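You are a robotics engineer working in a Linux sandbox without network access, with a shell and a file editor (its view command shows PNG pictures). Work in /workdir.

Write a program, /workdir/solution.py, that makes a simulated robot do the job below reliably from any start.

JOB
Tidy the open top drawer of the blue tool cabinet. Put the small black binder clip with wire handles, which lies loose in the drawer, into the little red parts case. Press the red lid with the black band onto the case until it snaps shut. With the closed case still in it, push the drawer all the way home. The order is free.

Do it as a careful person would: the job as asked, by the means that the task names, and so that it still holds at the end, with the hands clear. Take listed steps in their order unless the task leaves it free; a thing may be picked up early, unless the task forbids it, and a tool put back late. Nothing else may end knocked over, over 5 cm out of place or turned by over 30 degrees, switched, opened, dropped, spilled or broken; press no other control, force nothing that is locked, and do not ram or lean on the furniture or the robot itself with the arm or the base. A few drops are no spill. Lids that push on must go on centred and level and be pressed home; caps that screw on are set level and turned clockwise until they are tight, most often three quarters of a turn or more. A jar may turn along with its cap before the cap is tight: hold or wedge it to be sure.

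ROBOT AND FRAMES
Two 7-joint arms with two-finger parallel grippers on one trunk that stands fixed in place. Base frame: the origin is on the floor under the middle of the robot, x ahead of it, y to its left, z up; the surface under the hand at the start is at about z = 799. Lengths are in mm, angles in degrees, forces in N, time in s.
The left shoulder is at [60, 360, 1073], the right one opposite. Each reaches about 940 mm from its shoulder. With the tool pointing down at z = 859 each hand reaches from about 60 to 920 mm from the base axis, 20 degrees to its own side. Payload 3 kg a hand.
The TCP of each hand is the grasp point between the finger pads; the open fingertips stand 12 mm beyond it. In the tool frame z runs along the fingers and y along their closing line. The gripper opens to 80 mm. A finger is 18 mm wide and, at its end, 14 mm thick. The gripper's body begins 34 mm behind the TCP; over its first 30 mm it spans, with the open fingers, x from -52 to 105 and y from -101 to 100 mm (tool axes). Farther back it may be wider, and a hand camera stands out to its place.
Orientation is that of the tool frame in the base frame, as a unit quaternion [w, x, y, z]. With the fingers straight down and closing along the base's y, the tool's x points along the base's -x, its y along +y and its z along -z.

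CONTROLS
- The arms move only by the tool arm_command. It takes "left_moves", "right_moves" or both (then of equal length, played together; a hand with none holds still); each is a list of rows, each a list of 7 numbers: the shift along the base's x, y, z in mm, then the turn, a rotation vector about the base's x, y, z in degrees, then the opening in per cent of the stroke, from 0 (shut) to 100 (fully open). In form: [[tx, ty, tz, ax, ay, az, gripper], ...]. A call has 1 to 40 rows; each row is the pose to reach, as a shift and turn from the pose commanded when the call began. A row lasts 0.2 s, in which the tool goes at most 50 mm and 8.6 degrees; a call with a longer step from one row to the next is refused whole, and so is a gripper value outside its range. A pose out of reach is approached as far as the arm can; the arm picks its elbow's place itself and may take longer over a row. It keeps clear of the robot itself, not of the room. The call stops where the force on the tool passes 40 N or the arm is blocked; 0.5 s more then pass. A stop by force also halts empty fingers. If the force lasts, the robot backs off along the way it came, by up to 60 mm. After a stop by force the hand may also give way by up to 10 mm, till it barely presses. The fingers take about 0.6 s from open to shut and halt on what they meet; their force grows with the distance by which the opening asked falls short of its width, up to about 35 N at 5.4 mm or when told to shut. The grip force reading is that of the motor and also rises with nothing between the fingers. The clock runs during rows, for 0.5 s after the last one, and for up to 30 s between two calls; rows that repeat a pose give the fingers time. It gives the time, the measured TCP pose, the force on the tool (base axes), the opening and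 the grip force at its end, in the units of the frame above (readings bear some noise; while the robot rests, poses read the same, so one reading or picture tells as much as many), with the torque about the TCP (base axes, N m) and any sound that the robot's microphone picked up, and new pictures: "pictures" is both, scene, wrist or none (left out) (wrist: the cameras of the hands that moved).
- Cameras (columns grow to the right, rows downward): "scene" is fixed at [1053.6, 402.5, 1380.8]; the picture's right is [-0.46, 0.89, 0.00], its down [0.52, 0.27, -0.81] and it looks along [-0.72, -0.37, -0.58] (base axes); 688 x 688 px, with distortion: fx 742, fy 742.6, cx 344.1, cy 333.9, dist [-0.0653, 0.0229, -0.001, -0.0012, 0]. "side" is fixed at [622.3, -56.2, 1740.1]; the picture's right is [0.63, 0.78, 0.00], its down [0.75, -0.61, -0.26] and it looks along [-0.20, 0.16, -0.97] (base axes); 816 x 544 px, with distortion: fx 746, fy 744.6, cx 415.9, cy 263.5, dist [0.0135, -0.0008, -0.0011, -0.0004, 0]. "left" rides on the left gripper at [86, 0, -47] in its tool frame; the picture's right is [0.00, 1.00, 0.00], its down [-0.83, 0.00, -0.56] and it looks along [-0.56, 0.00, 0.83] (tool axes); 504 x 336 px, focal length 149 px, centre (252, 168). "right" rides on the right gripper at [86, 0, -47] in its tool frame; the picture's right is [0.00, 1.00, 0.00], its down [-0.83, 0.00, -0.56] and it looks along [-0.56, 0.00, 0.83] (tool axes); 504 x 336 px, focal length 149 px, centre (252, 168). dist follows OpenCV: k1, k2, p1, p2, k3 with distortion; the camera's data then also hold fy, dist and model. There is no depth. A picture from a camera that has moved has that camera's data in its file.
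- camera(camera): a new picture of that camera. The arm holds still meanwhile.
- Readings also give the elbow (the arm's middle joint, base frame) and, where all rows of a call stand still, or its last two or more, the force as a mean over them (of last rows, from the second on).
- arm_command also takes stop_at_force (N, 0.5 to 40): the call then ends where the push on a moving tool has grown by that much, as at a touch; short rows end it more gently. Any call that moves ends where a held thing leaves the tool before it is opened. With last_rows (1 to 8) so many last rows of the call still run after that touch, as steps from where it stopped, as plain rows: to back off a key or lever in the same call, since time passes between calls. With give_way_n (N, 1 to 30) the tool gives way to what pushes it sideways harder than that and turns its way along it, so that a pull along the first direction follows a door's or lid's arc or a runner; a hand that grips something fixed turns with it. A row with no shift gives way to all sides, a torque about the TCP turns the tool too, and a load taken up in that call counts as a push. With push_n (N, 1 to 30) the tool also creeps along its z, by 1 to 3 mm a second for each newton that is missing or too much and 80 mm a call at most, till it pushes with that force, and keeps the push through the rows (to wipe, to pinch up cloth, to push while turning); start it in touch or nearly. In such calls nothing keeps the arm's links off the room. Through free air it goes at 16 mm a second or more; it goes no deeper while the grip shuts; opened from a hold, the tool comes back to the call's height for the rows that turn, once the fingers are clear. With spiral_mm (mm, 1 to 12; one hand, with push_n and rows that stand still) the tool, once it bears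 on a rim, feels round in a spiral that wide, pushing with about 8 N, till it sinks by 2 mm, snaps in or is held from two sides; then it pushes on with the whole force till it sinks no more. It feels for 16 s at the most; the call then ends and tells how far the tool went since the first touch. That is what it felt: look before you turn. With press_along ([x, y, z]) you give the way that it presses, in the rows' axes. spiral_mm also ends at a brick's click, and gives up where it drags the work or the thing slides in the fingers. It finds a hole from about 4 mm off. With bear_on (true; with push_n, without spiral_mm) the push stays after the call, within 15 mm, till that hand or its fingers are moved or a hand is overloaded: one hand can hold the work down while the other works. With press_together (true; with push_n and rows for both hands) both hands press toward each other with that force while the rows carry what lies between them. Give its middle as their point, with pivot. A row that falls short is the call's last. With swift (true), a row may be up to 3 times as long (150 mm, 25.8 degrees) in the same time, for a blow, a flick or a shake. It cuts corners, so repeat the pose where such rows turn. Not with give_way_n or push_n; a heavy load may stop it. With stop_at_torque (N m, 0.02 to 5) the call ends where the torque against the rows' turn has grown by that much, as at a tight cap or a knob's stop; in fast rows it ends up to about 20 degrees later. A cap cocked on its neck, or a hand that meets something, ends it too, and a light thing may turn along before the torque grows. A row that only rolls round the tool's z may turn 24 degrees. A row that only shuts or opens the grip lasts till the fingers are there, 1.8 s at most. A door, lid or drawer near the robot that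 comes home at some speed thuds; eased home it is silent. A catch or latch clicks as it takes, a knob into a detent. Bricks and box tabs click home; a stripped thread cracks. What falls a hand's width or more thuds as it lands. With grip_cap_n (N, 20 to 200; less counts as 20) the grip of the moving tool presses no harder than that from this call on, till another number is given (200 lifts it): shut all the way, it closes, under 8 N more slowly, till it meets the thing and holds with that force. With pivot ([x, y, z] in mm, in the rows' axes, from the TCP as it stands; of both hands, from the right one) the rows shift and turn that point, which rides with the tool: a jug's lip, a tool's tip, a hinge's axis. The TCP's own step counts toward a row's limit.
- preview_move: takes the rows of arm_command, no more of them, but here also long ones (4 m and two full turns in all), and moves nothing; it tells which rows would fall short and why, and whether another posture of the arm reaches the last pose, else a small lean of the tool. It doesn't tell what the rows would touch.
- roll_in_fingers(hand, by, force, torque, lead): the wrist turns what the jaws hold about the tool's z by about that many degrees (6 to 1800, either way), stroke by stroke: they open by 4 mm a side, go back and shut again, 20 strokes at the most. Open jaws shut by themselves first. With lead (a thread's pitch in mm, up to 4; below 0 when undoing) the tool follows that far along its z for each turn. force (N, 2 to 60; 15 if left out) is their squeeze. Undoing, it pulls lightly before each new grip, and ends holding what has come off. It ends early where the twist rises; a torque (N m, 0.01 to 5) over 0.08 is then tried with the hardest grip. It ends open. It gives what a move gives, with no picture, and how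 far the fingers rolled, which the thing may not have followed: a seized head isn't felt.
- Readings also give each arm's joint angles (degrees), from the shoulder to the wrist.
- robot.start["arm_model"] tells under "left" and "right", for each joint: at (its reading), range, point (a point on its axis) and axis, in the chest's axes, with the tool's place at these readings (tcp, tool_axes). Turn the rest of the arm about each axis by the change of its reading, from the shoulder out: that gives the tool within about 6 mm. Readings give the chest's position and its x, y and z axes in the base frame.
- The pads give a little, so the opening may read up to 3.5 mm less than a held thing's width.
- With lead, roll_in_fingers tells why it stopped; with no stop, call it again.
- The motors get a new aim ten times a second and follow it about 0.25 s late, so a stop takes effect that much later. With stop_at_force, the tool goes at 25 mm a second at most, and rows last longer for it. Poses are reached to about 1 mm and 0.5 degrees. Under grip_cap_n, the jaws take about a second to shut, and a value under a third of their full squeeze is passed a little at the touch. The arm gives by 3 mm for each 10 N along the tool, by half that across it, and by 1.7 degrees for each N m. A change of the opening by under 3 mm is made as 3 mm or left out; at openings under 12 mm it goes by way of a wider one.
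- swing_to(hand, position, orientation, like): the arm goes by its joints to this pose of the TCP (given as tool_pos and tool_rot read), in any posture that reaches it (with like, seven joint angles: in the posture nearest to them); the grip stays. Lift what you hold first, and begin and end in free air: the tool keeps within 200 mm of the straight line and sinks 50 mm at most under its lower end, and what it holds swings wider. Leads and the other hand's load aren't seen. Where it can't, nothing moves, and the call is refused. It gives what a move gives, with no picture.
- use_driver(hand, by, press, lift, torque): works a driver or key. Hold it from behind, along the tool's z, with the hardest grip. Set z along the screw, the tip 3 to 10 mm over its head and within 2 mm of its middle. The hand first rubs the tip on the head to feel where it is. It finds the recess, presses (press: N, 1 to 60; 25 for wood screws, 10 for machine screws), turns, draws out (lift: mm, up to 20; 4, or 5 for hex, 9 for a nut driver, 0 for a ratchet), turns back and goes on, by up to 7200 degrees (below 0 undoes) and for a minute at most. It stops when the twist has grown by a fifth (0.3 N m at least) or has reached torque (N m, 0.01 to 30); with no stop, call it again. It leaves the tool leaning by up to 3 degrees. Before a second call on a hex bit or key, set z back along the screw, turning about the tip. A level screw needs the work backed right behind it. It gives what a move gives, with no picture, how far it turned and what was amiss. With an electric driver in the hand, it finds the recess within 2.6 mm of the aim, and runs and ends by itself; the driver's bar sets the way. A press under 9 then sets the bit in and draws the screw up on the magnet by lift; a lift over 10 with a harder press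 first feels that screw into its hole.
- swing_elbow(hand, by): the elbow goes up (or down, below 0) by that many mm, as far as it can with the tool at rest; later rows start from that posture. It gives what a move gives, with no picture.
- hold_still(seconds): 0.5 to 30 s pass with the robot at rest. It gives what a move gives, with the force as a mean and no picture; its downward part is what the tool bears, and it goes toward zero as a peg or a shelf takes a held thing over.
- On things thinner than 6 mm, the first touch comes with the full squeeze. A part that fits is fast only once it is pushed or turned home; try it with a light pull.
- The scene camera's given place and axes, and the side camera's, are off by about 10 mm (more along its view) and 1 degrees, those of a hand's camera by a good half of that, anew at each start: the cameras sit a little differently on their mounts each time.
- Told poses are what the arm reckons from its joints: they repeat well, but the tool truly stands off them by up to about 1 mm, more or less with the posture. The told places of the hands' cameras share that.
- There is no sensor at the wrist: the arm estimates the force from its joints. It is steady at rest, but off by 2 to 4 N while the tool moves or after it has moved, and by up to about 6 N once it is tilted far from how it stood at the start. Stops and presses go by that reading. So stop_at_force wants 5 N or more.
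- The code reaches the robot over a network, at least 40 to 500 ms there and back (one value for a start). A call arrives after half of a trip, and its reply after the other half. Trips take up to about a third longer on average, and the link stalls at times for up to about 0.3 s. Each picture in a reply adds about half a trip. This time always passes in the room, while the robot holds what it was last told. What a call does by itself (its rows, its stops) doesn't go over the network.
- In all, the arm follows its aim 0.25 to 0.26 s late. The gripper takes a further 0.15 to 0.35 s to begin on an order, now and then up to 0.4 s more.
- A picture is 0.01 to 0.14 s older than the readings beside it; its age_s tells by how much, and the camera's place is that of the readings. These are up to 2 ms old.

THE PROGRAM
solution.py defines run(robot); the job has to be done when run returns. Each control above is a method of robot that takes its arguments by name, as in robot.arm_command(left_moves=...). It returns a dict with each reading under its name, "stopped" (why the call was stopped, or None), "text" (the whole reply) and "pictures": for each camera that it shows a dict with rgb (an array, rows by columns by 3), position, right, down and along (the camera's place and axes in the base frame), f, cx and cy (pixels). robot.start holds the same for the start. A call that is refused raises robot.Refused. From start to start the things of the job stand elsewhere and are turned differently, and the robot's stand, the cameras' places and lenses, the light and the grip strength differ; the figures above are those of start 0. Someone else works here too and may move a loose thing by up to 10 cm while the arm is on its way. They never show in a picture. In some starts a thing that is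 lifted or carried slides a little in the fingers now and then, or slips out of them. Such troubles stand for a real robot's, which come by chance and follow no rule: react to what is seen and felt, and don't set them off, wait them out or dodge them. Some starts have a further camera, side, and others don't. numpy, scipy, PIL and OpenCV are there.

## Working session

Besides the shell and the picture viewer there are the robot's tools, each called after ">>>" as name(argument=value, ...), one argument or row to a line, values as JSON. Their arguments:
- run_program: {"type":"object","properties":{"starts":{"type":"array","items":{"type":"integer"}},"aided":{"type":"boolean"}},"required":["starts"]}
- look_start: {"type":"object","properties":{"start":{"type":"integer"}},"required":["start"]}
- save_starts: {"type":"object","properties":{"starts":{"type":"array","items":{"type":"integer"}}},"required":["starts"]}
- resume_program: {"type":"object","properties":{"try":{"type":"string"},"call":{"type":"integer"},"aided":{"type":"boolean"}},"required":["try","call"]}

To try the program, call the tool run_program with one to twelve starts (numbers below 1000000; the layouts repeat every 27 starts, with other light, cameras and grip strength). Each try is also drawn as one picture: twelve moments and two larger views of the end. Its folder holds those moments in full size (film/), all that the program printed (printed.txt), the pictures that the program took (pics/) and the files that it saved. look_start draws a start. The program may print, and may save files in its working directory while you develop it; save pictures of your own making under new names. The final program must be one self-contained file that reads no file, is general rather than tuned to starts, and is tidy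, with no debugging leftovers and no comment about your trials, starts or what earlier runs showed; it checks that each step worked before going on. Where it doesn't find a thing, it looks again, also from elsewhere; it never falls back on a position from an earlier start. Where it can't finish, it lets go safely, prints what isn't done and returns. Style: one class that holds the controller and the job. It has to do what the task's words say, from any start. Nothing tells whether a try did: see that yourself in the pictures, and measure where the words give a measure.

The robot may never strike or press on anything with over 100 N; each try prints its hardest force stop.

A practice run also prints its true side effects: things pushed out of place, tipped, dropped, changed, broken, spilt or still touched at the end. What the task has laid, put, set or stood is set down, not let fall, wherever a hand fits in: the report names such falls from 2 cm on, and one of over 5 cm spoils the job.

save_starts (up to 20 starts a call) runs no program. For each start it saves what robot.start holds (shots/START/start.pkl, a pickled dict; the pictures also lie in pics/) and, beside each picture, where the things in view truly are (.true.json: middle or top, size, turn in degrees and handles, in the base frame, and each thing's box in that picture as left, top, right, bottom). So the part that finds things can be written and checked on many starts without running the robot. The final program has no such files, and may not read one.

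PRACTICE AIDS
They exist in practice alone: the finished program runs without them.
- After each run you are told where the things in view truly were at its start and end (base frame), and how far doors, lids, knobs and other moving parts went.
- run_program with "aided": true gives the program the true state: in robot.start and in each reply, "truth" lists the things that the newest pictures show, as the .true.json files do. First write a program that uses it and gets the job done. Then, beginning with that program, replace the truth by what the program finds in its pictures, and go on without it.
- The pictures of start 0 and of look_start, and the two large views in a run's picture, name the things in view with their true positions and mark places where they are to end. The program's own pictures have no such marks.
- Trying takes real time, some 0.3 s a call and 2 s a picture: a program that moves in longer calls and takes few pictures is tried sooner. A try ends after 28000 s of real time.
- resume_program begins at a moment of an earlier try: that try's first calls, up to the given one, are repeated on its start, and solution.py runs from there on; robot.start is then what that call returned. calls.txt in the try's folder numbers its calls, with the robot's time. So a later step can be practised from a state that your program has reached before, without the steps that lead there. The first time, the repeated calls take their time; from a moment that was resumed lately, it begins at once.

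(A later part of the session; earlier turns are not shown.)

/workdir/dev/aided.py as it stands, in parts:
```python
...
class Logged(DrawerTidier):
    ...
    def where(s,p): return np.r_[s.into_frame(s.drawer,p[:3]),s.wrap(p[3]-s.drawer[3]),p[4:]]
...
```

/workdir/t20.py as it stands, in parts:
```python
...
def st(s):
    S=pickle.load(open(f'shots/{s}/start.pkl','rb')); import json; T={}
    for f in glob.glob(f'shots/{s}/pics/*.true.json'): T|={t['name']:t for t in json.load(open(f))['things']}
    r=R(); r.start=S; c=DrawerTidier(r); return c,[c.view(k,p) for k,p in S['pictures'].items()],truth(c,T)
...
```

```bash
cd /workdir && cat dev/part_3_job.py | sed -n 400,700p
```

```text
            grip = grips[0][1]
            plan = self.plan_set_down("case", grip, self.pick_up("case", grip, 22), places, costs)
            if plan is None:
                raise RuntimeError("there is no way to set the case down")
            self.set_down(plan)
        return bool(grips)

    def shift_case(self, away_from=None):
        """Set the case down where the lid can be put on; if it cannot be gripped, hook it out first."""
        places = list(islice(self.roomy_places(away_from), 5))
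        if not self.carry_case(places, 15 * np.arange(len(places))):
            self.hook_case()

    def hook_case(self):
        """Draw the case toward open floor with the shut fingertips inside it."""
        case = self.things["case"]
        for shift in self.free_shifts("case"):
            way = np.r_[shift * (min(np.linalg.norm(shift), 50) + 18) / np.linalg.norm(shift), 0, 0, 0]
            options = [SimpleNamespace(pose=self.tip_pose(self.from_frame(case, (x, 0, 26)), self.drawer[3] + yaw, pitch),
                                       opening=0, onward=[way], cost=abs(x) + self.lean_cost(pitch))
                       for x, yaw, pitch in product((0, -20, 20), range(0, 360, 15), (0, 15, 30, -15))]
            plan = self.best(options, touch=("case",), rise=45, tries=12)
            if plan is not None:
                self.stroke("case", plan)
                return
        raise RuntimeError("there is no way to move the case to a place with more room")

    def home_of_case(self):
        return np.r_[self.from_frame(self.drawer, self.case_home[:3]), self.drawer[3] + self.case_home[3]]

    def return_case(self):
        """Bring the shut case back to where it stood at first: carried if a hand has room there, else drawn."""
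        case, home = self.things["case"], self.home_of_case()
        home[:3] -= self.turned((self.JOLT, 0, 0), self.drawer[3])
        off, twist = np.linalg.norm((home - case)[:2]), abs(self.wrap(home[3] - case[3], 180))
        self.done["case"] = bool(off < 35 and twist < 23)
        if self.done["case"]:
            return
        places = home + np.array(list(product(range(-96, 97, 8), range(-96, 97, 8), [0], (0, -9, 9, -18, 18))))
        places = places[self.room_for("case", places) > 4]
        gaps = np.linalg.norm((places - home)[:, :2], axis=1)
        costs = gaps + abs(places[:, 3] - home[3]) / 2
        near, nearer = gaps < 30, gaps < (off - 12 if twist < 23 else 96)
        ends = [home[:3] + self.turned((radius, 0, 0), bearing)
                for radius, bearings in ((0, [0]), (16, range(0, 360, 90)), (28, range(0, 360, 45))) for bearing in bearings]
        shifts = [end - case[:3] for end in ends if self.room_for("case", [np.r_[end, case[3]]])[0] > 4]
        if not (self.carry_case(places[near], costs[near]) or self.make_way("case")
                or twist < 23 and self.drag("case", self.presses("case", case), shifts)
                or self.carry_case(places[nearer], costs[nearer])):
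            self.done["case"] = bool(off < 44 and twist < 28)
            if not self.done["case"]:
                raise RuntimeError("the case cannot be brought back to its place")

    @contextmanager
    def supposing(self, name, place):
        """Plan for a while as if a thing stood at another place, or were away."""
        things = self.things
        self.things = {key: value for key, value in (things | {name: place}).items() if value is not None}
        try:
            yield
        finally:
            self.things = things

    # ------------------------------------------------------------------ the job

    def open_wider(self):
        """Draw the drawer further out, with the shut fingertips behind its front. Tells whether there was more to gain."""
        gain, slack = self.WIDEST - self.face, 10
        way = np.r_[self.turned((-gain - slack, 0, 0), self.drawer[3]), 0, 0, 0]
        options = [SimpleNamespace(pose=np.r_[self.from_frame(self.drawer, (self.FINGER_HALF_WIDTH + slack, v, 908)),
                                              self.drawer[3] + yaw, 0, 0], opening=0, cost=abs(v) / 10, onward=[way])
                   for v, yaw in product(range(-240, 241, 60), (0, 180))]
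        plan = self.best(options, touch=("front wall", "panel", "handle"), rise=55) if gain > 15 else None
        if plan is None:
            return False
        self.approach(plan)
        self.set_grip(plan.hand, 0)
        self.move(plan.hand, plan.pose, 15, stop_at_force=8)
        self.slide(plan.hand, plan.pose + way, 3, stop_at_force=25)
        self.note_slide(slack - np.linalg.norm((self.measured(plan.hand) - plan.pose)[:2]))
        self.move(plan.hand, self.arms[plan.hand].pose - way * slack / (gain + slack))
        self.withdraw(plan.hand)
        self.look_around()
        return True

    def make_way(self, *names):
        """Open the drawer wider if one of these things lies near the cabinet. Tells whether it did."""
        rearmost = max(self.into_frame(self.drawer, self.things[name][:3])[0] for name in names)
        return rearmost > self.face - 90 and self.open_wider()

    def prepare_case(self):
        """See to it that the lid can be taken and brought to the case. Gives that grip, if it can."""
        with self.supposing("clip", None):
            grip = self.plan_transfer("lid")
            within_reach = grip or next(self.plan_grips("lid"), None)
        if grip is None and not self.make_way("lid", "case"):
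            if within_reach:
                self.shift_case()
            else:
                self.draw_out("lid")
        return grip

    def stow_clip(self):
        if self.prepare_case() is None:
            return
        grip = None if self.stance == "standing" else self.plan_transfer("clip")
        if grip is None:
            if not self.make_way("clip", "case"):
                self.draw_out("clip") if self.stance == "lying" else self.lay_down()
            return
        plan, _ = self.bring_to_case("clip", grip, self.pick_up("clip", grip, 55))
        self.move(grip.hand, plan.hover, 15)
        self.slide(grip.hand, plan.pose, stop_at_force=6)
        if self.measured(grip.hand)[2] - plan.pose[2] > 5:
            self.move(grip.hand, plan.hover, 15)
            raise RuntimeError("the clip does not go into the case")
        self.let_go(grip.hand, plan.opening, (plan.hover - plan.pose) * 1.5)

    def fit_lid(self):
        grip = self.prepare_case()
        if grip is None:
            return
        hand = grip.hand
        place = self.pick_up("lid", grip, 55 if self.things["lid"][2] == self.FLOOR else 28)
        early = 0
        for nudge in ((0, 0), (0, 0), (2, 0), (-2, 0), (0, 2), (0, -2)):
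            plan, view = self.bring_to_case("lid", grip, place)
            seat = self.seat_pose(view, hand, grip, place) + np.r_[self.turned((*nudge, 0), plan.pose[3]), 0, 0, 0]
            if not self.lower_lid(hand, seat):
                early += 1
            elif self.press_home(hand):
                self.snapped = True
                self.let_go(hand, plan.opening, (plan.hover - plan.pose) * 1.5)
                return
            self.move(hand, self.raised(self.arms[hand].pose, 28), 10)
            if early == 2:
                break
        self.jammed, self.done["clip"] = True, False
        raise RuntimeError("the lid does not snap on; the clip may be in its way")

    def check_lid(self):
        """After the snap: see that the lid sits on the case, which from then on counts as one thing with it."""
        self.find("lid", self.close_views(self.things["case"][:3] + (0, 0, self.RIM), 1, 8))
        if self.things["lid"][2] > self.FLOOR:
            self.things["case"] = self.things.pop("lid") - (0, 0, self.RIM, 0)
            self.size["case"] = np.add(self.SIZE["lid"], (0, 0, self.RIM))
            self.done["lid"] = True
        self.snapped = False

    def lower_lid(self, hand, seat):
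        """Lower the lid until it touches. Tells whether it came down as far as its seat."""
        arm = self.arms[hand]
        near = self.raised(seat, 5)
        self.move(hand, self.raised(seat, 22), 15)
        self.sounds.clear()
        if self.slide(hand, near, 3, stop_at_force=6):
            self.slide(hand, arm.pose + near - self.measured(hand))
            self.slide(hand, self.raised(arm.pose, -14), 2, stop_at_force=5)
        return self.measured(hand)[2] < near[2]

    def press_home(self, hand):
        """Press the lid harder step by step. Tells whether it snapped."""
        arm, touch = self.arms[hand], self.measured(hand)
        for _ in range(10):
            drift = np.r_[(self.measured(hand) - touch)[:2], 0, 0, 0, 0]
            if not self.slide(hand, self.raised(arm.pose - drift, -3), 1.5, rest=2) or self.heard("snap"):
                break
        self.slide(hand, self.raised(self.measured(hand), 0.5), 5)
        return self.heard("snap")

    def plan_push(self, stroke, travel):
        """A plan for pushing the drawer's handle, with the lean that the hand takes on before it nears the oven."""
        front = self.DRAWER["handle"][0][0]
        cabinet = {name: box for name, box in self.furniture().items() if name in self.CABINET}
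        options = [SimpleNamespace(pose=np.r_[self.from_frame(self.drawer, (front - 32, v, 921)),
                                              self.drawer[3] + yaw, sign * first, 0],
                                   lean=np.r_[0, 0, 0, 0, sign * (last - first), 0], opening=0,
                                   cost=abs(v) / 8 + abs(last - 22) + abs(last - first) / 2 + yaw / 12)
                   for v, (yaw, sign), (first, last) in product(
                       range(-240, 241, 80), ((0, -1), (180, 1)),
                       ((22, 22), (15, 15), (32, 32), (0, 22), (0, 15), (-15, 15), (-15, 22)))]
        for plan in self.plans(options, rise=50, tries=120):
            path = self.between([plan.pose, plan.pose + stroke * 40, plan.pose + plan.lean + stroke * max(travel / 2, 41),
                                 plan.pose + plan.lean + stroke * (travel + 22)])
            track = self.follow(plan.hand, self.joints(plan.hand),
                                np.vstack([self.between([self.arms[plan.hand].pose, *plan.stops, plan.pose]), path]))
            if (track is not None and self.hand_room(path, 0, boxes=cabinet).min() > self.MARGIN
                    and self.arm_room(plan.hand, track[-len(path):], cabinet).min() > self.ARM_MARGIN):
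                return plan
        raise RuntimeError("no hand can push the drawer home")

    def shut_drawer(self):
        """Push the drawer home by its handle, after a last look at the case."""
        stroke = np.r_[self.turned((1, 0, 0), self.drawer[3]), 0, 0, 0]
        travel = self.face - self.DRAWER["panel"][0][0]
        plan = self.plan_push(stroke, travel)
        hand, leaning = plan.hand, plan.pose + plan.lean
        self.approach(plan)
        self.move(hand, plan.pose, 15)
        self.done["case"] = False
        self.check_red_things(self.look_around())
        self.done["case"] = True
        lead = (self.finger_balls(0, 1)[:, :3] @ self.tool_axes(leaning).T @ stroke[:3]).max() + 2
        home = leaning + stroke * (travel + 32 - lead)
        for goal, step in ((plan.pose + stroke * 40, 5), (leaning + stroke * travel / 2, 12),
                           (home - stroke * 45, 12), (home - stroke * 8, 4)):
            if (goal - self.arms[hand].pose) @ stroke > 0 and (home - goal) @ stroke > 7 and not self.slide(hand, goal, step):
                break
        self.slide(hand, home + stroke * 5, 2, stop_at_force=10)
        short = (home - self.measured(hand)) @ stroke
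        self.move(hand, self.arms[hand].pose - stroke * 60, 15)
        self.note_slide(travel - max(short, 0))
        self.things.clear()
        self.done["drawer"] = bool(short < 4)

    def free_hands(self):
        """Put down whatever is still held, lift the hands clear of the loose things and unwind the shoulders."""
        for hand, arm in self.arms.items():
            if arm.load is not None:
                self.note(self.robot.hold_still(seconds=1))
                if self.gap(hand) > 0.7:
                    self.put_down(*self.held)
                arm.load = None
            if arm.pose[2] < self.FLOOR + 60:
                self.withdraw(hand, self.FLOOR + 70 - arm.pose[2])
            if abs(self.joints(hand)[[0, 2]]).max() > 110:
                with suppress(RuntimeError):
                    self.park(hand)

    def take_stock(self):
        """Find again whatever has been handled, or has moved."""
        if self.snapped:
            self.check_lid()
        if "case" not in self.things and not self.done["case"]:
            self.find("case")
        if "lid" not in self.things and not self.done["lid"]:
            self.find("lid")
        if "clip" not in self.things and not self.done["clip"]:
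            if self.jammed:
                self.sweep(1)
                self.sweep(-1)
                self.jammed = False
            if not (self.lifted and self.look_into_case()):
                self.find("clip")

    def step(self):
        """Do the next thing that the job needs."""
        if self.case_home is None:
            self.survey()
        self.free_hands()
        self.take_stock()
        if not self.done["clip"]:
            upright_in_case = self.stance == "standing" and self.things["clip"][2] > self.FLOOR
            self.fish_out() if upright_in_case else self.stow_clip()
        elif not self.done["lid"]:
            self.fit_lid()
        elif not self.done["case"]:
            self.return_case()
        else:
            self.shut_drawer()

    def give_up(self):
        """Let go of whatever is held and take the hands away, as far as that can be done."""
        with suppress(RuntimeError, self.robot.Refused):
            self.free_hands()
            for hand in self.HANDS:
                self.park(hand)

    def run(self):
        setbacks = Counter()
        for _ in range(50):
            try:
                self.step()
            except (RuntimeError, self.robot.Refused) as setback:
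                print("Setback:", setback)
                setbacks[str(setback)] += 1
            if self.done["drawer"] or max(setbacks.values(), default=0) > 4:
                break
        if not self.done["drawer"]:
            self.give_up()
        undone = [words for key, words in self.GOALS.items() if not self.done[key]]
        print("Not done: " + ", ".join(undone) if undone else "The job is done.")


def run(robot):
    DrawerTidier(robot).run()
```

```bash
cd /workdir && cat dev/part_2_see.py; cat fake.py t61.py res.sh show.sh
```

```text
    # ------------------------------------------------------------------ looking

    def look(self, camera):
        """A new view. The marks on the drawer's floor show whether the drawer has slid."""
        view = self.view(camera, self.robot.camera(camera=camera)["pictures"][camera])
        axis, across = self.turned(np.eye(3)[:2], self.drawer[3])
        shift, count = self.agreeing_shift(self.marks, self.specks(view),
                                           lambda shifts: (abs(shifts @ across) < 2) & (abs(shifts @ axis) < 80), 2.0)
        if count >= 4 and abs(shift @ axis) > 4:
            self.note_slide(shift @ axis)
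        return view

    def note_slide(self, inward):
        """Move the drawer, and all that is known in it, along its runners."""
        shift = np.r_[self.turned((inward, 0, 0), self.drawer[3]), 0]
        self.drawer, self.marks, self.face = self.drawer + shift, self.marks + shift[:3], self.face - inward
        self.things = {name: place + shift for name, place in self.things.items()}

    def look_around(self):
        """New views from the fixed cameras and from the hands that are at work."""
        return [self.look(camera) for camera in self.robot.start["pictures"]
                if camera not in self.HANDS or not self.arms[camera].parked]

    def tour(self):
        """Views of all parts of the drawer, from one hand and then from the other."""
        for hand, side in self.SIDE.items():
            self.park(self.OTHER[hand])
            for v, z, yaw, pitch in self.VIEWPOINTS:
                options = [SimpleNamespace(
                    pose=np.r_[self.from_frame(self.drawer, (self.face / 2 + du, side * v + dv, z)),
                               self.drawer[3] + side * yaw + turn, pitch + nod, 0],
                    opening=self.STROKE, cost=(abs(du) + abs(dv)) / 4 + abs(turn) / 2 + abs(nod) / 2)
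                    for du, dv, turn, nod in product((0, -40), (0, -60, 60, -120, 120), (0, -30, 30, -60, 60), (0, -15))]
                plan = self.best(options, hands=(hand,), tries=12)
                if plan is not None:
                    self.approach(plan)
                    yield self.look(hand)

    def close_views(self, point, count, slant):
        """Near views of a point from different sides, at about this angle from the vertical."""
        views, furniture = [], [box for name, box in self.furniture().items() if name != "floor"]
        for _ in range(count):
            options = []
            for yaw, pitch, spot in product(range(0, 360, 20), (0, 20, -15), product((0, 40, 72), [0], (85, 120))):
                pose = np.r_[point, self.drawer[3] + yaw, pitch, 0]
                pose[:3] -= self.tool_axes(pose) @ spot
                ray = self.tool_axes(pose) @ np.subtract(self.HAND_CAMERA, spot)
                sight = np.c_[point + np.outer(np.linspace(0.25, 1, 12), ray), np.zeros(12)]
                if pose[2] > self.FLOOR + 75 and self.room_around(sight[None], furniture)[0] > 10:
                    alike = sum(max(slant + 22 - self.angle(ray, view.position - point), 0) for view in views)
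                    cost = abs(self.angle(ray, (0, 0, 1)) - slant) + 2 * alike + np.linalg.norm(ray) / 5 + abs(pitch) / 4
                    options.append(SimpleNamespace(pose=pose, opening=self.STROKE, cost=cost + self.chance.uniform(0, 6)))
            plan = self.best(options)
            if plan is not None:
                self.approach(plan)
                views.append(self.look(plan.hand))
        return views

    def screens(self, name):
        """Blocks that may hide a thing: the furniture, the other red thing and whatever is held."""
        blocks = [self.block(place, *self.outline(other)) for other, place in self.things.items()
                  if other not in (name, "clip")]
        for hand, arm in self.arms.items():
            if arm.load is not None:
                pose = self.measured(hand)
                blocks.append((pose[:3], self.tool_axes(pose), arm.load[:, :3].min(0) - 2, arm.load[:, :3].max(0) + 2))
        return self.furniture_blocks() + blocks

    def fit_red(self, name, views, place):
        """Fit the case or the lid near a place. Gives the place and which points of the outline agree."""
        shape, level = ("lid", self.RIM) if name == "case" and self.done["lid"] else (name, 0)

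        def parts_at(values):
            return self.red_parts(shape, *self.block(np.r_[values[:2], place[2] + level, values[2]], 0, 0)[:2])

        blocks = self.screens(name) if place[2] == self.FLOOR else self.furniture_blocks()
        values, agreeing = self.fit(views, parts_at, place[[0, 1, 3]], (5, 5, 2), (5, 4, 2), blocks)
        return np.r_[values[:2], place[2], values[2]], agreeing

    def locate_red(self, name, views, expected=None):
        """The likeliest place of the case or the lid, and the share of its outline that the views bear out."""
        shape, levels = ("lid", [self.RIM]) if self.done["lid"] else (name, [0, self.RIM] if name == "lid" else [0])
        frame, half = self.floor_window()
        starts = [] if expected is None else [(expected, 0.1)]
        for level in levels:
            blocks = self.furniture_blocks() if level else self.screens(name)
            score, place = self.scan(views, self.red_template(shape), frame + (0, 0, level, 0), half, 4, range(0, 180, 8), blocks)
            if score > 0.55:
                place = self.scan(views, self.red_template(shape), place, (6, 6), 1.5, range(-6, 7, 2), blocks)[1]
                starts.append((place - (0, 0, level * self.done["lid"], 0), 0))
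        best = (0, None)
        for start, favour in starts:
            place, agreeing = self.fit_red(name, views, start)
            best = max(best, (agreeing.sum() / (len(agreeing) + 4) + favour, place), key=itemgetter(0))
        return best

    def locate_clip(self, views, frame, half, stance, yaws=range(0, 360, 10)):
        """The score and the place of the clip's best match in a window, for one stance."""
        on_floor = frame[2] == self.FLOOR
        blocks = self.screens("clip") if on_floor else self.furniture_blocks() + self.case_walls()
        _, place = self.scan(views, self.clip_template(stance, 2), frame, half, 2, yaws, blocks)
        score, place = self.scan(views, self.clip_template(stance, 1), place, (4, 4), 1, range(-8, 9, 2), blocks)
        return score - (0 if on_floor else self.EDGE_SCORE), place

    def case_walls(self):
        low, high = self.outline("case")
        return [self.block(self.things["case"], np.where(np.arange(3) == axis, side, low),
                           np.where(np.arange(3) == axis, side, high))
                for axis in (0, 1) for side in (low[axis], high[axis])]

    def examine_clip(self, views, frame, half, stances):
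        """The score and the place of the clip's best match in a window. Notes the stance that fits best."""
        score, place, self.stance = max(((*self.locate_clip(views, frame, half, stance), stance) for stance in stances),
                                        key=itemgetter(0))
        self.size["clip"] = np.ptp(np.vstack([points for points, *_ in self.clip_lines(self.stance, 1)]), axis=0)
        return score, place

    def sight(self, name, views):
        """Pick out a thing in the views and make sure of it from close by. Tells whether it is known now."""
        if name == "clip":
            score, place = self.locate_clip(views, *self.floor_window(), "lying")
            if self.lifted:  # it may have fallen onto the lid
                top = self.things["lid"] + (0, 0, self.LID_TOP, 0)
                score, place = max((score, place), self.locate_clip(views, top, (50, 30), "lying"), key=itemgetter(0))
            if score < 0.14:
                return False
            views[:] = self.close_views(place[:3] + (0, 0, 8), 3, 33)
            stances = self.STANCES if self.touched and place[2] == self.FLOOR else ["lying"]
            score, place = self.examine_clip(views, np.r_[place[:3], self.drawer[3]], (40, 40), stances)
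        else:
            score, place = self.locate_red(name, views)
            if place is None:
                return False
            views[:] = self.close_views(place[:3] + (0, 0, self.size[name][2]), 1, 8) or views
            score, place = self.locate_red(name, views, place)
        if score > self.SURE[name] and abs(self.into_frame(self.drawer, place[:3])[1]) < self.HALF_WIDTH:
            self.things[name] = place
        elif name == "lid" and score > 0.25 and self.held and not self.snapped:
            self.slide_off(place)
            raise RuntimeError("the lid does not lie flat")
        return name in self.things

    def find(self, name, views=None):
        """Search for a thing, from more and more places."""
        views = list(views or self.look_around())
        further = self.tour()
        while not self.sight(name, views):
            views.append(next(further, None))
            if views[-1] is None:
                self.open_wider()
                raise RuntimeError(f"the {name} is nowhere to be seen")

    def doubt(self, name):
        """Forget where a thing is, unless it has been doubted at this very place and found there again."""
        if name not in self.doubted or abs(self.doubted[name] - self.things[name])[:2].max() > 4:
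            self.doubted[name] = self.things.pop(name)
            raise RuntimeError(f"the {name} is no longer where it was")

    def check_red_things(self, views, names=("case", "lid")):
        for name in set(names) & set(self.things):
            agreeing = self.fit_red(name, views, self.things[name])[1]
            if len(agreeing) > 30 and agreeing.mean() < 0.35:
                self.doubt(name)

    def confirm(self, name, view):
        """Where a thing stands in a new view; a setback if it, or a thing near it, has gone."""
        expected = self.things[name]
        if name == "clip":
            score, place = self.locate_clip([view], expected, (0, 0), self.stance, [0])[0], expected
            rival = self.locate_clip([view], np.r_[expected[:3], self.drawer[3]], (110, 110), self.stance)[0]
            seen = score > max(0.14, 0.65 * rival) or self.stance != "lying"  # upright, one view shows too little
        else:
            score, place = self.locate_red(name, [view], expected)
            hidden = any(arm.load is not None for arm in self.arms.values())
            seen = score > self.SURE[name] / (1 + hidden)
            place = expected if hidden and score < 0.75 and abs(place - expected).max() < 8 else place
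        if seen:
            self.things[name] = place
        else:
            self.doubt(name)
        self.check_red_things([view], {"case", "lid"} - {name})
        return self.things[name]

    def look_into_case(self):
        """Tells whether the clip is in the case. It counts as stowed unless it stands upright there."""
        views = self.close_views(self.things["case"][:3] + (0, 0, 23), 2, 12)
        case = self.confirm("case", views[-1]) if views else self.things["case"]
        mouth = self.grid(case + (0, 0, self.RIM, 0), (38, 18), 1.0)
        grey = [(self.tint("grey", cv2.GaussianBlur(self.top_view(view, mouth), (0, 0), 1)) > 0)
                & self.visible(view, mouth, self.furniture_blocks()) for view in views]
        if not any(cells.sum() > 35 for cells in grey):
            return False
        low, _ = self.examine_clip(views, case + (0, 0, 3, 0), (30, 10), ["lying", "side"])
        upright, place = self.examine_clip(views, case + (0, 0, 3, 0), (30, 10), ["standing"])
        self.done["clip"] = bool(upright < low + 0.08)
        if not self.done["clip"]:
            self.things["clip"] = place
        return True

    def seat_pose(self, view, hand, grip, place):
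        """The pose that sets the lid, as it now sits in the fingers, squarely on the case."""
        pose = self.measured(hand)
        tool = self.tool_axes(pose)
        offset = (place[:3] - grip.pose[:3]) @ self.tool_axes(grip.pose)

        def parts_at(values):
            axes = Rotation.from_euler("ZY", (pose[3] + values[4], pose[4] - grip.pose[4] + values[3]), degrees=True)
            return self.red_parts("lid", pose[:3] + tool @ (offset + values[:3]), axes.as_matrix())

        fits = [self.fit([view], parts_at, np.zeros(5), (4, 1, 3, 3, 0.5), reaches, self.furniture_blocks())
                for reaches in ((4, 2), (14, 8, 4, 2))]
        values, agreeing = max(fits, key=lambda fit: fit[1].sum())
        if agreeing.sum() < 0.5 * len(agreeing) or abs(values[3]) > 15:
            raise RuntimeError("the lid sits askew in the fingers")
        case = self.things["case"]
        seat = np.r_[case[:3] + (0, 0, self.RIM), pose[3] + self.wrap(case[3] - pose[3] - values[4], 180),
                     grip.pose[4] - values[3], 0]
        seat[:3] -= self.tool_axes(seat) @ (offset + values[:3])
        return seat

    def find_drawer(self, views):
        """Find the drawer in the views, or else in new ones from hands drawn back and turned."""
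        for turn in (45, -90, None):
            self.spot_drawer(views)
            self.calibrate(views)
            if self.spot_drawer(views) > 0.25:
                self.fit_drawer(views, (15, 8, 4))
                return
            if turn is not None:
                for hand, arm in self.arms.items():
                    self.slide(hand, arm.pose + (-40, 0, 0, turn, 0, 0), stop_at_force=8)
                views += self.look_around()
        raise RuntimeError("the drawer is nowhere to be seen")

    def survey(self):
        """Measure the drawer, the cameras and the things, and note where the case stands at first."""
        views = [self.view(camera, picture) for camera, picture in self.robot.start["pictures"].items()]
        self.find_drawer(views)
        first = len(views)
        views += self.tour()
        self.marks = self.calibrate(views)
        self.fit_drawer(views, (8, 4))
        for count in range(first, len(views) + 1):
            score, place = self.locate_red("case", views[:count])
            if score > 0.45:
                self.case_home = np.r_[self.into_frame(self.drawer, place[:3]), place[3] - self.drawer[3]]
                break
        for name in ("lid", "case", "clip"):
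            self.find(name, views)

"""kinematic stand-in for offline planning tests"""
from t20 import *
class Offline(DrawerTidier):
    def slide(s,hand,goal,step=40.,rest=0,**k):
        arm=s.arms[hand]; j=s.joints(hand); P=s.between([arm.pose,goal],8,3); tr=s.follow(hand,j,np.vstack([P,[goal]*3]))
        if tr is None: raise RuntimeError('IK')
        r=dict(s.reading); r[hand+'_joint angles']=tr[-1]; r[hand+'_tool_pos']=goal[:3]; x,y,z,w=Rotation.from_matrix(s.tool_axes(goal)).as_quat(); r[hand+'_tool_rot']=[w,x,y,z]; r[hand+'_grip_width']=arm.opening; r['stopped']=None
        s.reading=r; arm.pose=np.array(goal); arm.parked=False; return True
    def look(s,cam):
        p=s.measured(cam); return SimpleNamespace(position=p[:3]+s.tool_axes(p)@s.HAND_CAMERA)
def offline(k,cls=Offline):
    c0,S,t=st(k); c=cls(c0.robot); c.drawer=t['drawer'].copy(); c.face=t['face']
    for n in('case','lid','clip'): c.things[n]=t[n]*[1,1,0,1]+[0,0,799,0]
    c.case_home=np.r_[c.into_frame(c.drawer,c.things['case'][:3]),c.things['case'][3]-c.drawer[3]]
    list(c.tour()); return c
def at(c,u,v,yaw): return np.r_[c.from_frame(c.drawer,(u,v,799)),c.drawer[3]+yaw]

def restore(run,call,cls=Offline):
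    r=R(); r.start=undump(run)[0][2]; c=cls(r); S=pickle.load(open(f'runs/{run}/states.pkl','rb'))
    vars(c).update(S[max(k for k in S if k<=call)]); return c
def from_log(run,call,cls=Offline):
    L=undump(run); r=R(); r.start=L[0][2]; c=cls(r)
    for n,k,x,T in L[:call+1]:
        if 'left_tool_pos' in x: c.reading=x
    t=truth(c,T); c.drawer,c.face=t['drawer'],t['face']
    for n in('case','lid','clip'): c.things[n]=t[n]
    for h,a in c.arms.items():
        a.pose=c.measured(h); a.pose=c.aimed(h,a.pose)[0]; a.opening=c.gap(h); a.parked=abs(a.pose[1])>440 and a.pose[2]>1100
    return c
def where(c,p): return np.r_[c.into_frame(c.drawer,p[:3]),c.wrap(p[3]-c.drawer[3]),p[4:]]
from fake import *
c=restore('036_start88',48); print(c.face,[ (h,a.parked) for h,a in c.arms.items()])
c.things.pop('case')
for pl in ((33,260,44),(25,267,44)):
    place=at(c,*pl); c.things['clip']=place; print('clip',pl)
    # pinch across the spine, deepest anchor with room
    for pitch in (30,44,58,68,75,-30,-44):
        best=None
        for y in range(-30,-8):
            for skew in (-20,-10,0,10,20):
              for flip in (90,270):
                p=c.tip_pose(c.from_frame(place,(0,y,1.5)),place[3]+flip+skew,pitch); r=c.hand_room(p,50,('clip','floor'))[0]
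                if r>=2: best=(y,skew,flip,round(r,1),p)
        if best:
            pl_=c.best([SimpleNamespace(pose=c.raised(best[4],0),opening=50,cost=0)],touch=('clip','floor'),rise=30) if best[3]>=4 else None
            print('  pinch pitch',pitch,best[:4],[round(c.aimed(h,best[4])[1]) if np.isfinite(c.aimed(h,best[4])[1]) else None for h in c.HANDS])
# farthest v of an open finger's outer face, for tips near the front wall
for m in (4,2):
  for u in (6,12,20,30,40):
    best=(0,)
    for yaw,pitch,side in product(list(range(-30,31,5))+list(range(150,211,5)),(0,15,30,44,58,68,-15,-24,-30),(1,-1)):
        V=np.arange(225,275.); P=np.array([np.r_[c.from_frame(c.drawer,(u,v,801)),c.drawer[3]+yaw,pitch,0] for v in V])
        P[:,:3]-=c.tool_axes(P[0])@(-9*np.sign(pitch),side*47,12); ok=c.hand_room(P,80,('clip','floor'))>=m
        if ok.any(): best=max(best,(V[ok].max(),yaw,pitch))
    print('margin',m,'u',u,'tip centre v',best)
#!/bin/bash
# res.sh RUN CALL : write a resuming stub
cat > /workdir/solution.py <<F
import sys; sys.path.insert(0,'/workdir/dev')
import aided
def run(robot): aided.go(robot,resume=('$1',$2))
F
cd /workdir/dev; python3 -c "
import pickle;print(list(pickle.load(open('../runs/$1/states.pkl','rb'))))"
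#!/bin/bash
# show.sh RUN [lines] [extra filter]
for d in runs/$1_start*; do echo "== $d"; grep -v "heard\| conf \|\] shut\|\] drawer\|pressed True\| seat \|^{${3:+\\|$3}" $d/log.txt | sed 's/  */ /g; s/ 799\.//; s/ t=[0-9]*//; s/z799 tilt 0//' | cut -c1-140 | head -${2:-30}; done
```

```bash
cd /workdir && ls runs | grep -E "start(7|34|61|88)$"; for r in $(ls runs | grep -E "start(34|61|88)$"); do echo == $r; grep -v "heard\| conf " runs/$r/log.txt | sed 's/  */ /g' | cut -c1-170 | head -40; done; ls shots/7/pics; cat shots/7/pics/*scene*.true.json | head -80
```

```text
008_start7
010_start7
011_start7
013_start7
014_start7
016_start7
022_start34
025_start61
026_start61
036_start88
== 022_start34
[0 t=0] drawer [ 534.8 -103.7 0. 44.7] 308
[26 t=62] found lid [ 130.8 -149.5 90.2] 0.85 err [0 1 0] z799 tilt 0
[31 t=79] found case [234.1 213.5 60.5] 1.02 err [ 1 -1 0] z799 tilt 0
[39 t=104] found clip [ 31.7 259.4 44. ] lying 0.45 err [1 0 0] z799 tilt 0
[39 t=104] surveyed [ 530.1 -106. 0. 44.9] 310 13 home [234.8 213.8 799. 60.2]
[47 t=120] OPEN WIDER True 350 369.8
[47 t=120] drag clip [ 31.7 259.4 44. ] left [ 37.2 191.7 829.6 -180. -24. 0. ] open 80.0 by [ 99.6 -83.6 0. ]
[66 t=165] found clip [ 34.2 257.6 44. ] lying 0.45 0.25 0.14 err [ 0 0 -1] z799 tilt 0
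[66 t=165] drag clip [ 34.2 257.6 44. ] left [ 39.6 189.9 829.6 -180. -24. 0. ] open 80.0 by [ 99.6 -83.6 0. ]
[77 t=187] NOT FOUND clip lying ['0.26', '0.14'] 
[89 t=223] found clip [ 35. 256.2 44. ] lying 0.46 0.28 0.18 err [ 1 1 -2] z799 tilt 0
[89 t=223] drag clip [ 35. 256.2 44. ] left [ 42.1 188.5 829.9 -180. -30. 0. ] open 80.0 by [ 99.6 -83.6 0. ]
[100 t=245] NOT FOUND clip lying ['0.21', '0.14'] 
[115 t=281] found clip [ 35.9 253.2 46. ] lying 0.48 0.26 0.14 err [ 0 1 -1] z799 tilt 0
[115 t=281] drag clip [ 35.9 253.2 46. ] left [ 40. 192.2 825.9 180. -30. 0. ] open 80.0 by [ 99.6 -83.6 0. ]
[132 t=315] found clip [ 48.2 242.2 50. ] lying 0.48 0.24 0.14 err [ 2 1 -1] z799 tilt 0
[132 t=315] drag clip [ 48.2 242.2 50. ] left [ 69.6 189.1 822. -165. 0. 0. ] open 80.0 by [ 99.6 -83.6 0. ]
[150 t=357] found clip [ 56.3 232.5 54. ] lying 0.51 0.26 0.19 err [ 2 -1 2] z799 tilt 0
[150 t=357] drag clip [ 56.3 232.5 54. ] left [ 40.1 188.6 821.6 165. -24. 0. ] open 80.0 by [ 99.6 -83.6 0. ]
[171 t=410] found clip [156.2 155. 62. ] lying 0.54 0.25 0.14 err [0 1 0] z799 tilt 0
[171 t=410] pinch0 clip [156.2 155. 62. ] right [139.5 163.9 812.5 -28. 0. 0. ] open 40.0 by [ 30.6 -25.7 0. ]
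[195 t=469] found clip [186.6 128.8 62. ] lying 0.57 0.24 0.18 err [1 0 1] z799 tilt 0
[195 t=469] pick clip right [204. 118.9 816.4 -43. 20. 0. ] w 32
[217 t=522] in case True lying 0.44 0.36 0.17 [803.0, 820.0]
[217 t=522] pick lid right [ 130.8 -149.5 814. -89.8 0. 0. ] w 52
[227 t=542] seat [232.7 212. 855. 60.5 -0.2 0. ] vs blind [-2.3 0.6 1. ]
[236 t=558] pressed True [ 0.4 0.8 -0.2]
[243 t=570] found lid [230.3 217.2 60.6] 0.91 err [1 0 0] z839 tilt 0
[243 t=570] shut
The job is done.
== 025_start61
[0 t=0] drawer [ 527.9 -109.8 0. 45.1] 315
[26 t=64] found lid [ 130.6 -148.2 90. ] 0.86 err [0 1 0] z799 tilt 0
[31 t=81] found case [234.1 214.3 60.3] 1.00 err [1 0 0] z799 tilt 0
[39 t=108] found clip [ 31.8 259.5 46. ] lying 0.56 err [ 2 -1 2] z799 tilt 0
[39 t=108] surveyed [ 530.8 -106.5 0. 45. ] 310 13 home [234.5 214.2 799. 60.5]
[47 t=124] OPEN WIDER True 350 369.4
[47 t=124] drag clip [ 31.8 259.5 46. ] left [ 38. 192.2 829.6 -180. -24. 0. ] open 80.0 by [ 99.6 -83.6 0. ]
[59 t=152] DRAWER SLID 17.6
[61 t=152] NOT FOUND clip lying ['0.32', '0.12'] 
[74 t=189] found clip [ 55.3 238. 44. ] standing 0.29 0.45 0.22 err [-1 0 3] z797 tilt 97
Setback: no hand can get at the clip
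Setback: no hand can get at the clip
Setback: no hand can get at the clip
Setback: no hand can get at the clip
Setback: no hand can get at the clip
Not done: putting the clip into the case, snapping the lid shut, leaving the shut case in its place, pushing the drawer home
== 026_start61
[0 t=189] drag clip [ 55.3 238. 44. ] left [ 21.6 188.7 853.9 0. 30. 0. ] open 80.0 by [61.8 4.3 0. ]
[6 t=207] DOUBT clip ['0.22', '0.00'] err [-1 0 3] z797 tilt 97
Setback: the clip is no longer where it was
[9 t=207] NOT FOUND clip standing ['0.00', '0.09'] 
[20 t=239] found clip [ 55.9 237.8 -144. ] standing 0.31 0.42 0.21 err [ 0 0 175] z797 tilt 97
[20 t=239] drag clip [ 55.9 237.8 -144. ] left [ 22.2 193. 853.9 0. 30. 0. ] open 80.0 by [61.8 -4.3 0. ]
[24 t=256] DOUBT clip ['0.21', '0.16'] err [ 0 0 175] z797 tilt 97
[26 t=258] DOUBT clip ['0.16', '0.00'] err [ 0 0 175] z797 tilt 97
[45 t=298] found clip [ 63.8 231.3 -152. ] standing 0.34 0.43 0.18 err [ -5 3 179] z797 tilt 97
[45 t=298] drag clip [ 63.8 231.3 -152. ] right [109.2 268.9 852.9 -90. 15. 0. ] open 80.0 by [ 3.2 -61.9 0. ]
[50 t=314] DOUBT clip ['0.47', '0.47'] err [ -5 3 179] z797 tilt 97
Setback: the clip is no longer where it was
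[53 t=314] NOT FOUND clip standing ['0.47', '0.11'] 
[70 t=371] found clip [ 66.6 227.2 28. ] standing 0.23 0.46 0.19 err [ 0 2 -1] z797 tilt 97
[70 t=371] drag clip [ 66.6 227.2 28. ] right [ 98.4 262.4 853. -75. 58. 0. ] open 80.0 by [ 29.1 -54.7 0. ]
[92 t=426] found clip [ 87.5 190.3 -148. ] lying 0.51 0.19 0.12 err [ 1 -1 -180] z786 tilt 166
[92 t=426] pick clip left [ 80.2 203.5 816.9 -43. 30. 0. ] w 32
[110 t=460] in case True lying 0.60 0.37 0.22 [790.0, 820.0]
[110 t=460] pick lid right [ 130.6 -147.2 815.4 -90. -10. 0. ] w 52
[123 t=492] seat [230.7 211.2 856.5 60.5 -10.3 0. ] vs blind [-5.1 0.7 1.1]
[133 t=508] pressed True [-0. 1. -0.4]
[140 t=521] found lid [233.3 214.7 60.8] 0.90 err [0 1 0] z839 tilt 0
[140 t=521] shut
The job is done.
== 036_start88
[0 t=0] drawer [ 529.2 -108.7 0. 44.7] 308
[27 t=58] found lid [ 131.3 -150.1 89.9] 0.86 err [0 0 0] z799 tilt 0
[32 t=74] found case [235.7 214. 60.6] 1.01 err [ 0 -1 1] z799 tilt 0
[40 t=97] found clip [ 33.1 260.1 44. ] lying 0.49 z799 err [ 0 -1 0] z799 tilt 0
[40 t=97] surveyed [ 529. -107.7 0. 45.1] 312 13 home [236.2 214.2 799. 59.9]
[48 t=111] OPEN WIDER True 350 369.6
[48 t=111] drag clip [ 33.1 260.1 44. ] left [ 38.6 192.5 829.6 -180. -24. 0. ] open 80.0 by [ 99.6 -83.6 0. ]
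[73 t=155] found clip [ 25.2 267.6 42. ] lying 0.42 0.31 0.19 z799 err [-1 0 -2] z799 tilt 0
Setback: no hand can get at the clip
[84 t=189] found clip [ 25. 267.4 44. ] lying 0.40 0.26 0.25 z799 err [-1 0 0] z799 tilt 0
Setback: no hand can get at the clip
[96 t=226] found clip [ 25.1 266.9 44. ] lying 0.42 0.23 0.16 z799 err [ 0 -1 0] z799 tilt 0
Setback: no hand can get at the clip
[107 t=261] found clip [ 25.4 268.8 44. ] lying 0.42 0.25 0.16 z799 err [-2 1 0] z799 tilt 0
Setback: no hand can get at the clip
[118 t=295] found clip [ 25.1 268.1 46. ] lying 0.42 0.23 0.17 z799 err [-1 0 2] z799 tilt 0
Setback: no hand can get at the clip
Not done: putting the clip into the case, snapping the lid shut, leaving the shut case in its place, pushing the drawer home
000_left.json
000_left.png
000_left.true.json
000_right.json
000_right.png
000_right.true.json
000_scene.json
000_scene.png
000_scene.true.json
000_side.json
000_side.png
000_side.true.json
{"time_s": 0.0, "things": [{"name": "binder clip", "centre": [368.0, 100.0, 807.0], "size": [32.0, 53.0, 17.0], "yaw": 89.0, "tilt": 0, "foot_top_z": [799.0, 816.0], "box": [336, 305, 364, 336]}, {"name": "red fuse case", "centre": [544.0, 211.0, 819.0], "size": [90.0, 50.0, 40.0], "yaw": 105.0, "tilt": 0, "foot_top_z": [799.0, 839.0], "box": [450, 341, 523, 418]}, {"name": "top tool cabinet drawer", "centre": [602.0, -35.0, 841.0], "handles": [[494.0, -143.0, 912.0]], "moves": "slides", "axis": [-0.71, -0.71, 0.0], "now": 330.0, "shut_open": [0.0, 375.0], "box": [0, 240, 567, 692]}, {"name": "lab oven heat dial", "centre": [855.0, -8.0, 1032.0], "handles": [[856.0, -7.0, 1032.0]], "moves": "turns", "axis": [0.71, 0.71, 0.0], "pivot": [863.0, 0.0, 1032.0], "now": -0.0, "shut_open": [0.0, 270.0], "box": [451, 576, 488, 628]}, {"name":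 "lab oven door", "centre": [756.0, 115.0, 1315.0], "handles": [[852.0, -74.0, 1315.0]], "moves": "turns", "axis": [0.0, 0.0, -1.0], "pivot": [585.0, 285.0, 1250.0], "now": 0.0, "shut_open": [0.0, 110.0], "box": [386, -27, 700, 694]}, {"name": "fuse case lid", "centre": [728.0, -120.0, 806.0], "size": [92.0, 52.0, 14.0], "yaw": 135.0, "tilt": 0, "foot_top_z": [799.0, 812.0], "box": [241, 571, 325, 673]}]}
```

```bash
cd /workdir && cat dev/aided.py dev/exp_drag.py stub.py t20.py; python3 - <<'E'
import json,glob,numpy as np
import sys; sys.path.insert(0,'/workdir')
from fake import *
for k in range(20):
    c0,S,t=st(k); c=c0; c.drawer=t['drawer']
    print(k,'yaw',round(t['drawer'][3]),'origin',np.round(t['drawer'][:2]),'clip',np.round(where(c,t['clip'])[[0,1,3]]),'case',np.round(where(c,t['case'])[[0,1,3]]), list(S['pictures']))
E
```

```text
import sys,pickle,time,traceback
from core import *
np.set_printoptions(precision=1,suppress=True,linewidth=160,legacy='1.25')
NAMES={'binder clip':'clip','red fuse case':'case','fuse case lid':'lid'}
STATES={}
class Rec:
    """records all replies"""
    def __init__(s,robot):
        s.r=robot; s.start=robot.start; s.Refused=robot.Refused; s.T={}; s.log=[]; s.rec('start',{},robot.start)
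    def rec(s,n,k,r):
        for t in r.get('truth') or []: s.T[t['name']]=t
        s.log.append((n,k,r,dict(s.T)))
        for l in r['text'].split('\n'):
            if 'leant' in l or l.startswith('heard'): print('   [%d] !!'%(len(s.log)-1),l)
        if r.get('stopped') and 'as was asked' not in r['stopped']: print('   [%d] !!'%(len(s.log)-1),r['stopped'][:130])
        return r
    def __getattr__(s,n): return lambda **k: s.rec(n,k,getattr(s.r,n)(**k))
class Logged(DrawerTidier):
    """the real controller; truth (if any) is only printed"""
    def where(s,p): return np.r_[s.into_frame(s.drawer,p[:3]),s.wrap(p[3]-s.drawer[3]),p[4:]]
    def say(s,*a): print('[%d t=%.0f]'%(len(s.robot.log)-1,s.reading['time']),*a)
    def err(s,name,p):
        t=s.robot.T.get([k for k,v in NAMES.items() if v==name][0])
        if t is None or p is None: return ''
        return 'err %s z%d tilt %d'%(np.r_[p[:2]-t['centre'][:2],s.wrap(p[3]-t['yaw'],360 if name=='clip' else 180)].round().astype(int),t['foot_top_z'][0],t['tilt'])
    def survey(s):
        super().survey(); s.say('surveyed',s.drawer,round(s.face),len(s.marks),'home',s.case_home)
    def find_drawer(s,v):
        super().find_drawer(v); s.say('drawer',s.drawer,round(s.face))
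    def look(s,cam):
        f=s.face; v=super().look(cam)
        if f!=s.face: s.say('DRAWER SLID',round(f-s.face,1))
        return v
    def sight(s,name,views):
        s.last=None; r=super().sight(name,views); s.say('found' if r else 'NOT FOUND',name,s.where(s.things[name])[[0,1,3]] if r else '',s.stance if name=='clip' else '',s.last,s.err(name,s.things.get(name))); return r
    def examine_clip(s,views,frame,half,stances):
        s.sc=[] if list(stances)!=['standing'] else s.sc; r=super().examine_clip(views,frame,half,stances); s.last=' '.join(s.sc)+' z%d'%frame[2]; return r
    def locate_red(s,*a):
        r=super().locate_red(*a); s.last='%.2f'%r[0]; return r
    def locate_clip(s,*a,**k):
        r=super().locate_clip(*a,**k); s.sc=getattr(s,'sc',[])[-2:]+['%.2f'%r[0]]; s.last=s.sc; return r
    def doubt(s,name):
        s.say('DOUBT',name,s.last,s.err(name,s.things[name])); return super().doubt(name)
    def confirm(s,name,view):
        p=super().confirm(name,view); s.say('  conf',name,s.last,s.err(name,p)); return p
    def look_into_case(s):
        s.last=None; r=super().look_into_case(); s.say('in case',r,'done' if s.done['clip'] else '',s.last,s.robot.T.get('binder clip',{}).get('foot_top_z','')); return r
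    def pick_up(s,name,grip,*a):
        s.say('pick',name,grip.hand,s.where(grip.pose),'w',grip.width); return super().pick_up(name,grip,*a)
    def close_in(s,name,plan):
        if hasattr(plan,'onward'): s.say(('stroke' if not hasattr(plan,'pinch') else 'drag' if plan.pinch is None else 'pinch%d'%plan.pinch),name,s.where(s.things[name])[[0,1,3]],plan.hand,s.where(plan.pose),'open',plan.opening,'by',s.turned(plan.onward[0][:3],-s.drawer[3]))
        return super().close_in(name,plan)
    def seat_pose(s,view,hand,grip,place):
        p=super().seat_pose(view,hand,grip,place); q=s.carried(grip.pose,place,s.things['case']+(0,0,40,0)); s.say('  seat',s.where(p),'vs blind',s.turned((p-q)[:3],-p[3])); return p
    def lower_lid(s,hand,seat):
        r=super().lower_lid(hand,seat); s.seat=seat
        if not r: s.say('  EARLY',(s.measured(hand)-seat)[:3])
        return r
    def press_home(s,hand):
        r=super().press_home(hand); s.say('  pressed',r,(s.measured(hand)-s.seat)[:3]); return r
    def set_down(s,plan):
        s.say('set down',s.where(plan.pose)); return super().set_down(plan)
    def open_wider(s):
        r=super().open_wider(); s.say('OPEN WIDER',r,round(s.face),s.robot.T.get('top tool cabinet drawer',{}).get('now')); return r
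    def step(s):
        import copy
        d={k:v for k,v in vars(s).items() if k not in('robot','reading')}
        STATES[len(s.robot.log)-1]=copy.deepcopy(d)|{'reading':{k:v for k,v in s.reading.items() if k!='pictures'}}
        return super().step()
    def sweep(s,*a):
        r=super().sweep(*a); s.say('SWEEP',*a,r); return r
    def slide_off(s,p):
        s.say('SLIDE OFF',s.last,s.err('lid',p)); return super().slide_off(p)
    def shut_drawer(s):
        s.say('shut'); return super().shut_drawer()
def dump(log):
    for n,k,r,T in log:
        for p in (r.get('pictures') or {}).values():
            if 'rgb' in p and len(log)>1: p['jpg']=cv2.imencode('.webp',p['rgb'],[cv2.IMWRITE_WEBP_QUALITY,101])[1]
    L=[(n,k,r|{'pictures':{c:{a:b for a,b in p.items() if a!='rgb'} for c,p in (r.get('pictures') or {}).items()}},T) for n,k,r,T in log]
    pickle.dump(L,open('log.pkl','wb'))
def undump(run):
    L=pickle.load(open(f'/workdir/runs/{run}/log.pkl','rb'))
    for n,k,r,T in L:
        for p in (r.get('pictures') or {}).values():
            if 'jpg' in p: p['rgb']=cv2.imdecode(p.pop('jpg'),1)
    return L
def go(robot,cls=Logged,resume=None):
    import contextlib
    rec=Rec(robot); t0=time.process_time()
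    with open('log.txt','w',buffering=1) as f, contextlib.redirect_stdout(f):
        try:
            if resume:
                rec.start=undump(resume[0])[0][2]
            c=cls(rec)
            if resume:
                vars(c).update(pickle.load(open(f'/workdir/runs/{resume[0]}/states.pkl','rb'))[resume[1]])
            c.run()
        except Exception: traceback.print_exc(file=sys.stdout)
    T=open('log.txt').read()
    print(T.strip().split('\n')[-1][:150],'| setbacks',T.count('Setback'),'leant',T.count('leant'),'cpu %.0f s'%(time.process_time()-t0))
    dump(rec.log); pickle.dump(STATES,open('states.pkl','wb'))
from aided import *
class Truth(Logged):
    def true(s,name):
        t=s.robot.T[[k for k,v in NAMES.items() if v==name][0]]
        yaw=t['yaw']+(180 if t['tilt']>150 else 0)
        return np.array([*t['centre'][:2],799,yaw])
    def setup(s):
        d=s.robot.T['top tool cabinet drawer']; yaw=round(np.degrees(np.arctan2(-d['axis'][1],-d['axis'][0]))/15)*15.
        s.drawer=np.r_[np.array([*d['centre'][:2],0])+s.turned((-103,0,0),yaw),yaw]; s.face=d['now']-18.5
        for n in('case','lid','clip'): s.things[n]=s.true(n)
class Exp(Truth):
    def confirm(s,name,view): s.things[name]=s.true(name); return s.things[name]
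    def look(s,cam): s.note(s.robot.hold_still(seconds=0.5))
    def place_clip(s,u,v,yaw):
        for _ in range(3):
            try:
                s.setup(); goal=np.r_[s.from_frame(s.drawer,(u,v,799)),s.drawer[3]+yaw]; p=s.things['clip']
                if np.linalg.norm((p-goal)[:2])<12 and abs(s.wrap(p[3]-goal[3]))<8: return
                goal[3]=p[3]+s.wrap(goal[3]-p[3])
                for g in s.plan_grips('clip'):
                    if s.plan_set_down('clip',g,p,[goal],[0]): break
                st=s.pick_up('clip',g,25); s.set_down(s.plan_set_down('clip',g,st,[goal],[0]))
            except RuntimeError as e: print(e); s.free_hands()
    def run(s):
        C=[]
        for pitch,side,spots in((-25,0,((6,-16,14),(12,-21,16),(0,14,6))),(-25,1,((6,-16,14),(12,-21,16))),(45,0,((6,-16,14),(0,14,6))),(58,0,((0,-16,14),))):
            for spot in spots:
                for depth,step in((1.5,6),(4,3)): C.append((pitch,side,spot,depth,step))
        for pitch,side,spot,depth,step in C:
            s.place_clip(125,20,0) if pitch<0 else s.place_clip(130,-10,90)
            s.setup(); place=s.things['clip']; opts=[]
            for sd in((1,-1) if side else (0,)):
                way=s.turned((25,0,0),place[3]); yaw=place[3]+(0 if pitch>0 else 180)
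                pose=np.r_[s.from_frame(place,spot),yaw,pitch,0]
                pose[:3]-=s.tool_axes(pose)@(-9*np.sign(pitch),sd*47,12)
                opts.append(SimpleNamespace(pose=pose,opening=80*side,onward=[np.r_[way,0,0,0]],cost=0))
            plan=s.best(opts,touch=('clip','floor'),rise=30)
            if plan is None: print(pitch,side,spot,'no plan'); continue
            s.approach(plan); s.set_grip(plan.hand,plan.opening); h=plan.hand; arm=s.arms[h]
            s.slide(h,s.raised(plan.pose,10),stop_at_force=8)
            t=not s.slide(h,s.raised(plan.pose,-8),2,stop_at_force=5); z=arm.pose[2]-plan.pose[2]
            s.slide(h,s.raised(arm.pose,-depth)); F=s.reading[h+'_contact_force'][2]; p0=s.true('clip')
            ok=s.slide(h,arm.pose+plan.onward[0],step,stop_at_force=25); p1=s.true('clip')
            d=s.into_frame(p0,p1[:3])
            print('pitch',pitch,'side',side,spot[:2],'depth',depth,'| z %.1f F %.1f moved %.0f %.0f turn %.0f tilt %d'%(z,F,abs(d[0]),d[1],s.wrap(p1[3]-p0[3]),s.robot.T['binder clip']['tilt']),'' if t and ok else (t,ok),'lean',np.round(s.tool_axes(plan.pose)[:,2]@plan.onward[0][:3]/25,1))
            s.withdraw(h,40)
import sys; sys.path.insert(0,'/workdir/dev')
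import aided
def run(robot): aided.go(robot)
from ds import *
def st(s):
    S=pickle.load(open(f'shots/{s}/start.pkl','rb')); import json; T={}
    for f in glob.glob(f'shots/{s}/pics/*.true.json'): T|={t['name']:t for t in json.load(open(f))['things']}
    r=R(); r.start=S; c=DrawerTidier(r); return c,[c.view(k,p) for k,p in S['pictures'].items()],truth(c,T)
def all_starts():
    for s in range(20): yield (s,*st(s))
    for run in RUNS:
        if int(run.split('t')[-1])>26:
            c,V=load(run); yield run,c,[v for v in V if v.call==0],V[0].truth
if __name__=='__main__':
  for run,c,S,t in all_starts():
    t0=time.time(); o=[]
    for vs in (S,[v for v in S if v.camera!='side']):
        s,p=c.spot_drawer(vs); o+=[round(float(s),2),np.r_[c.into_frame(t['drawer'],p[:3])[:2],p[3]-t['drawer'][3]]]
    print(run,*o,round(time.time()-t0,1))Traceback (most recent call last):
  File "<stdin>", line 6, in <module>
TypeError: list indices must be integers or slices, not str
```

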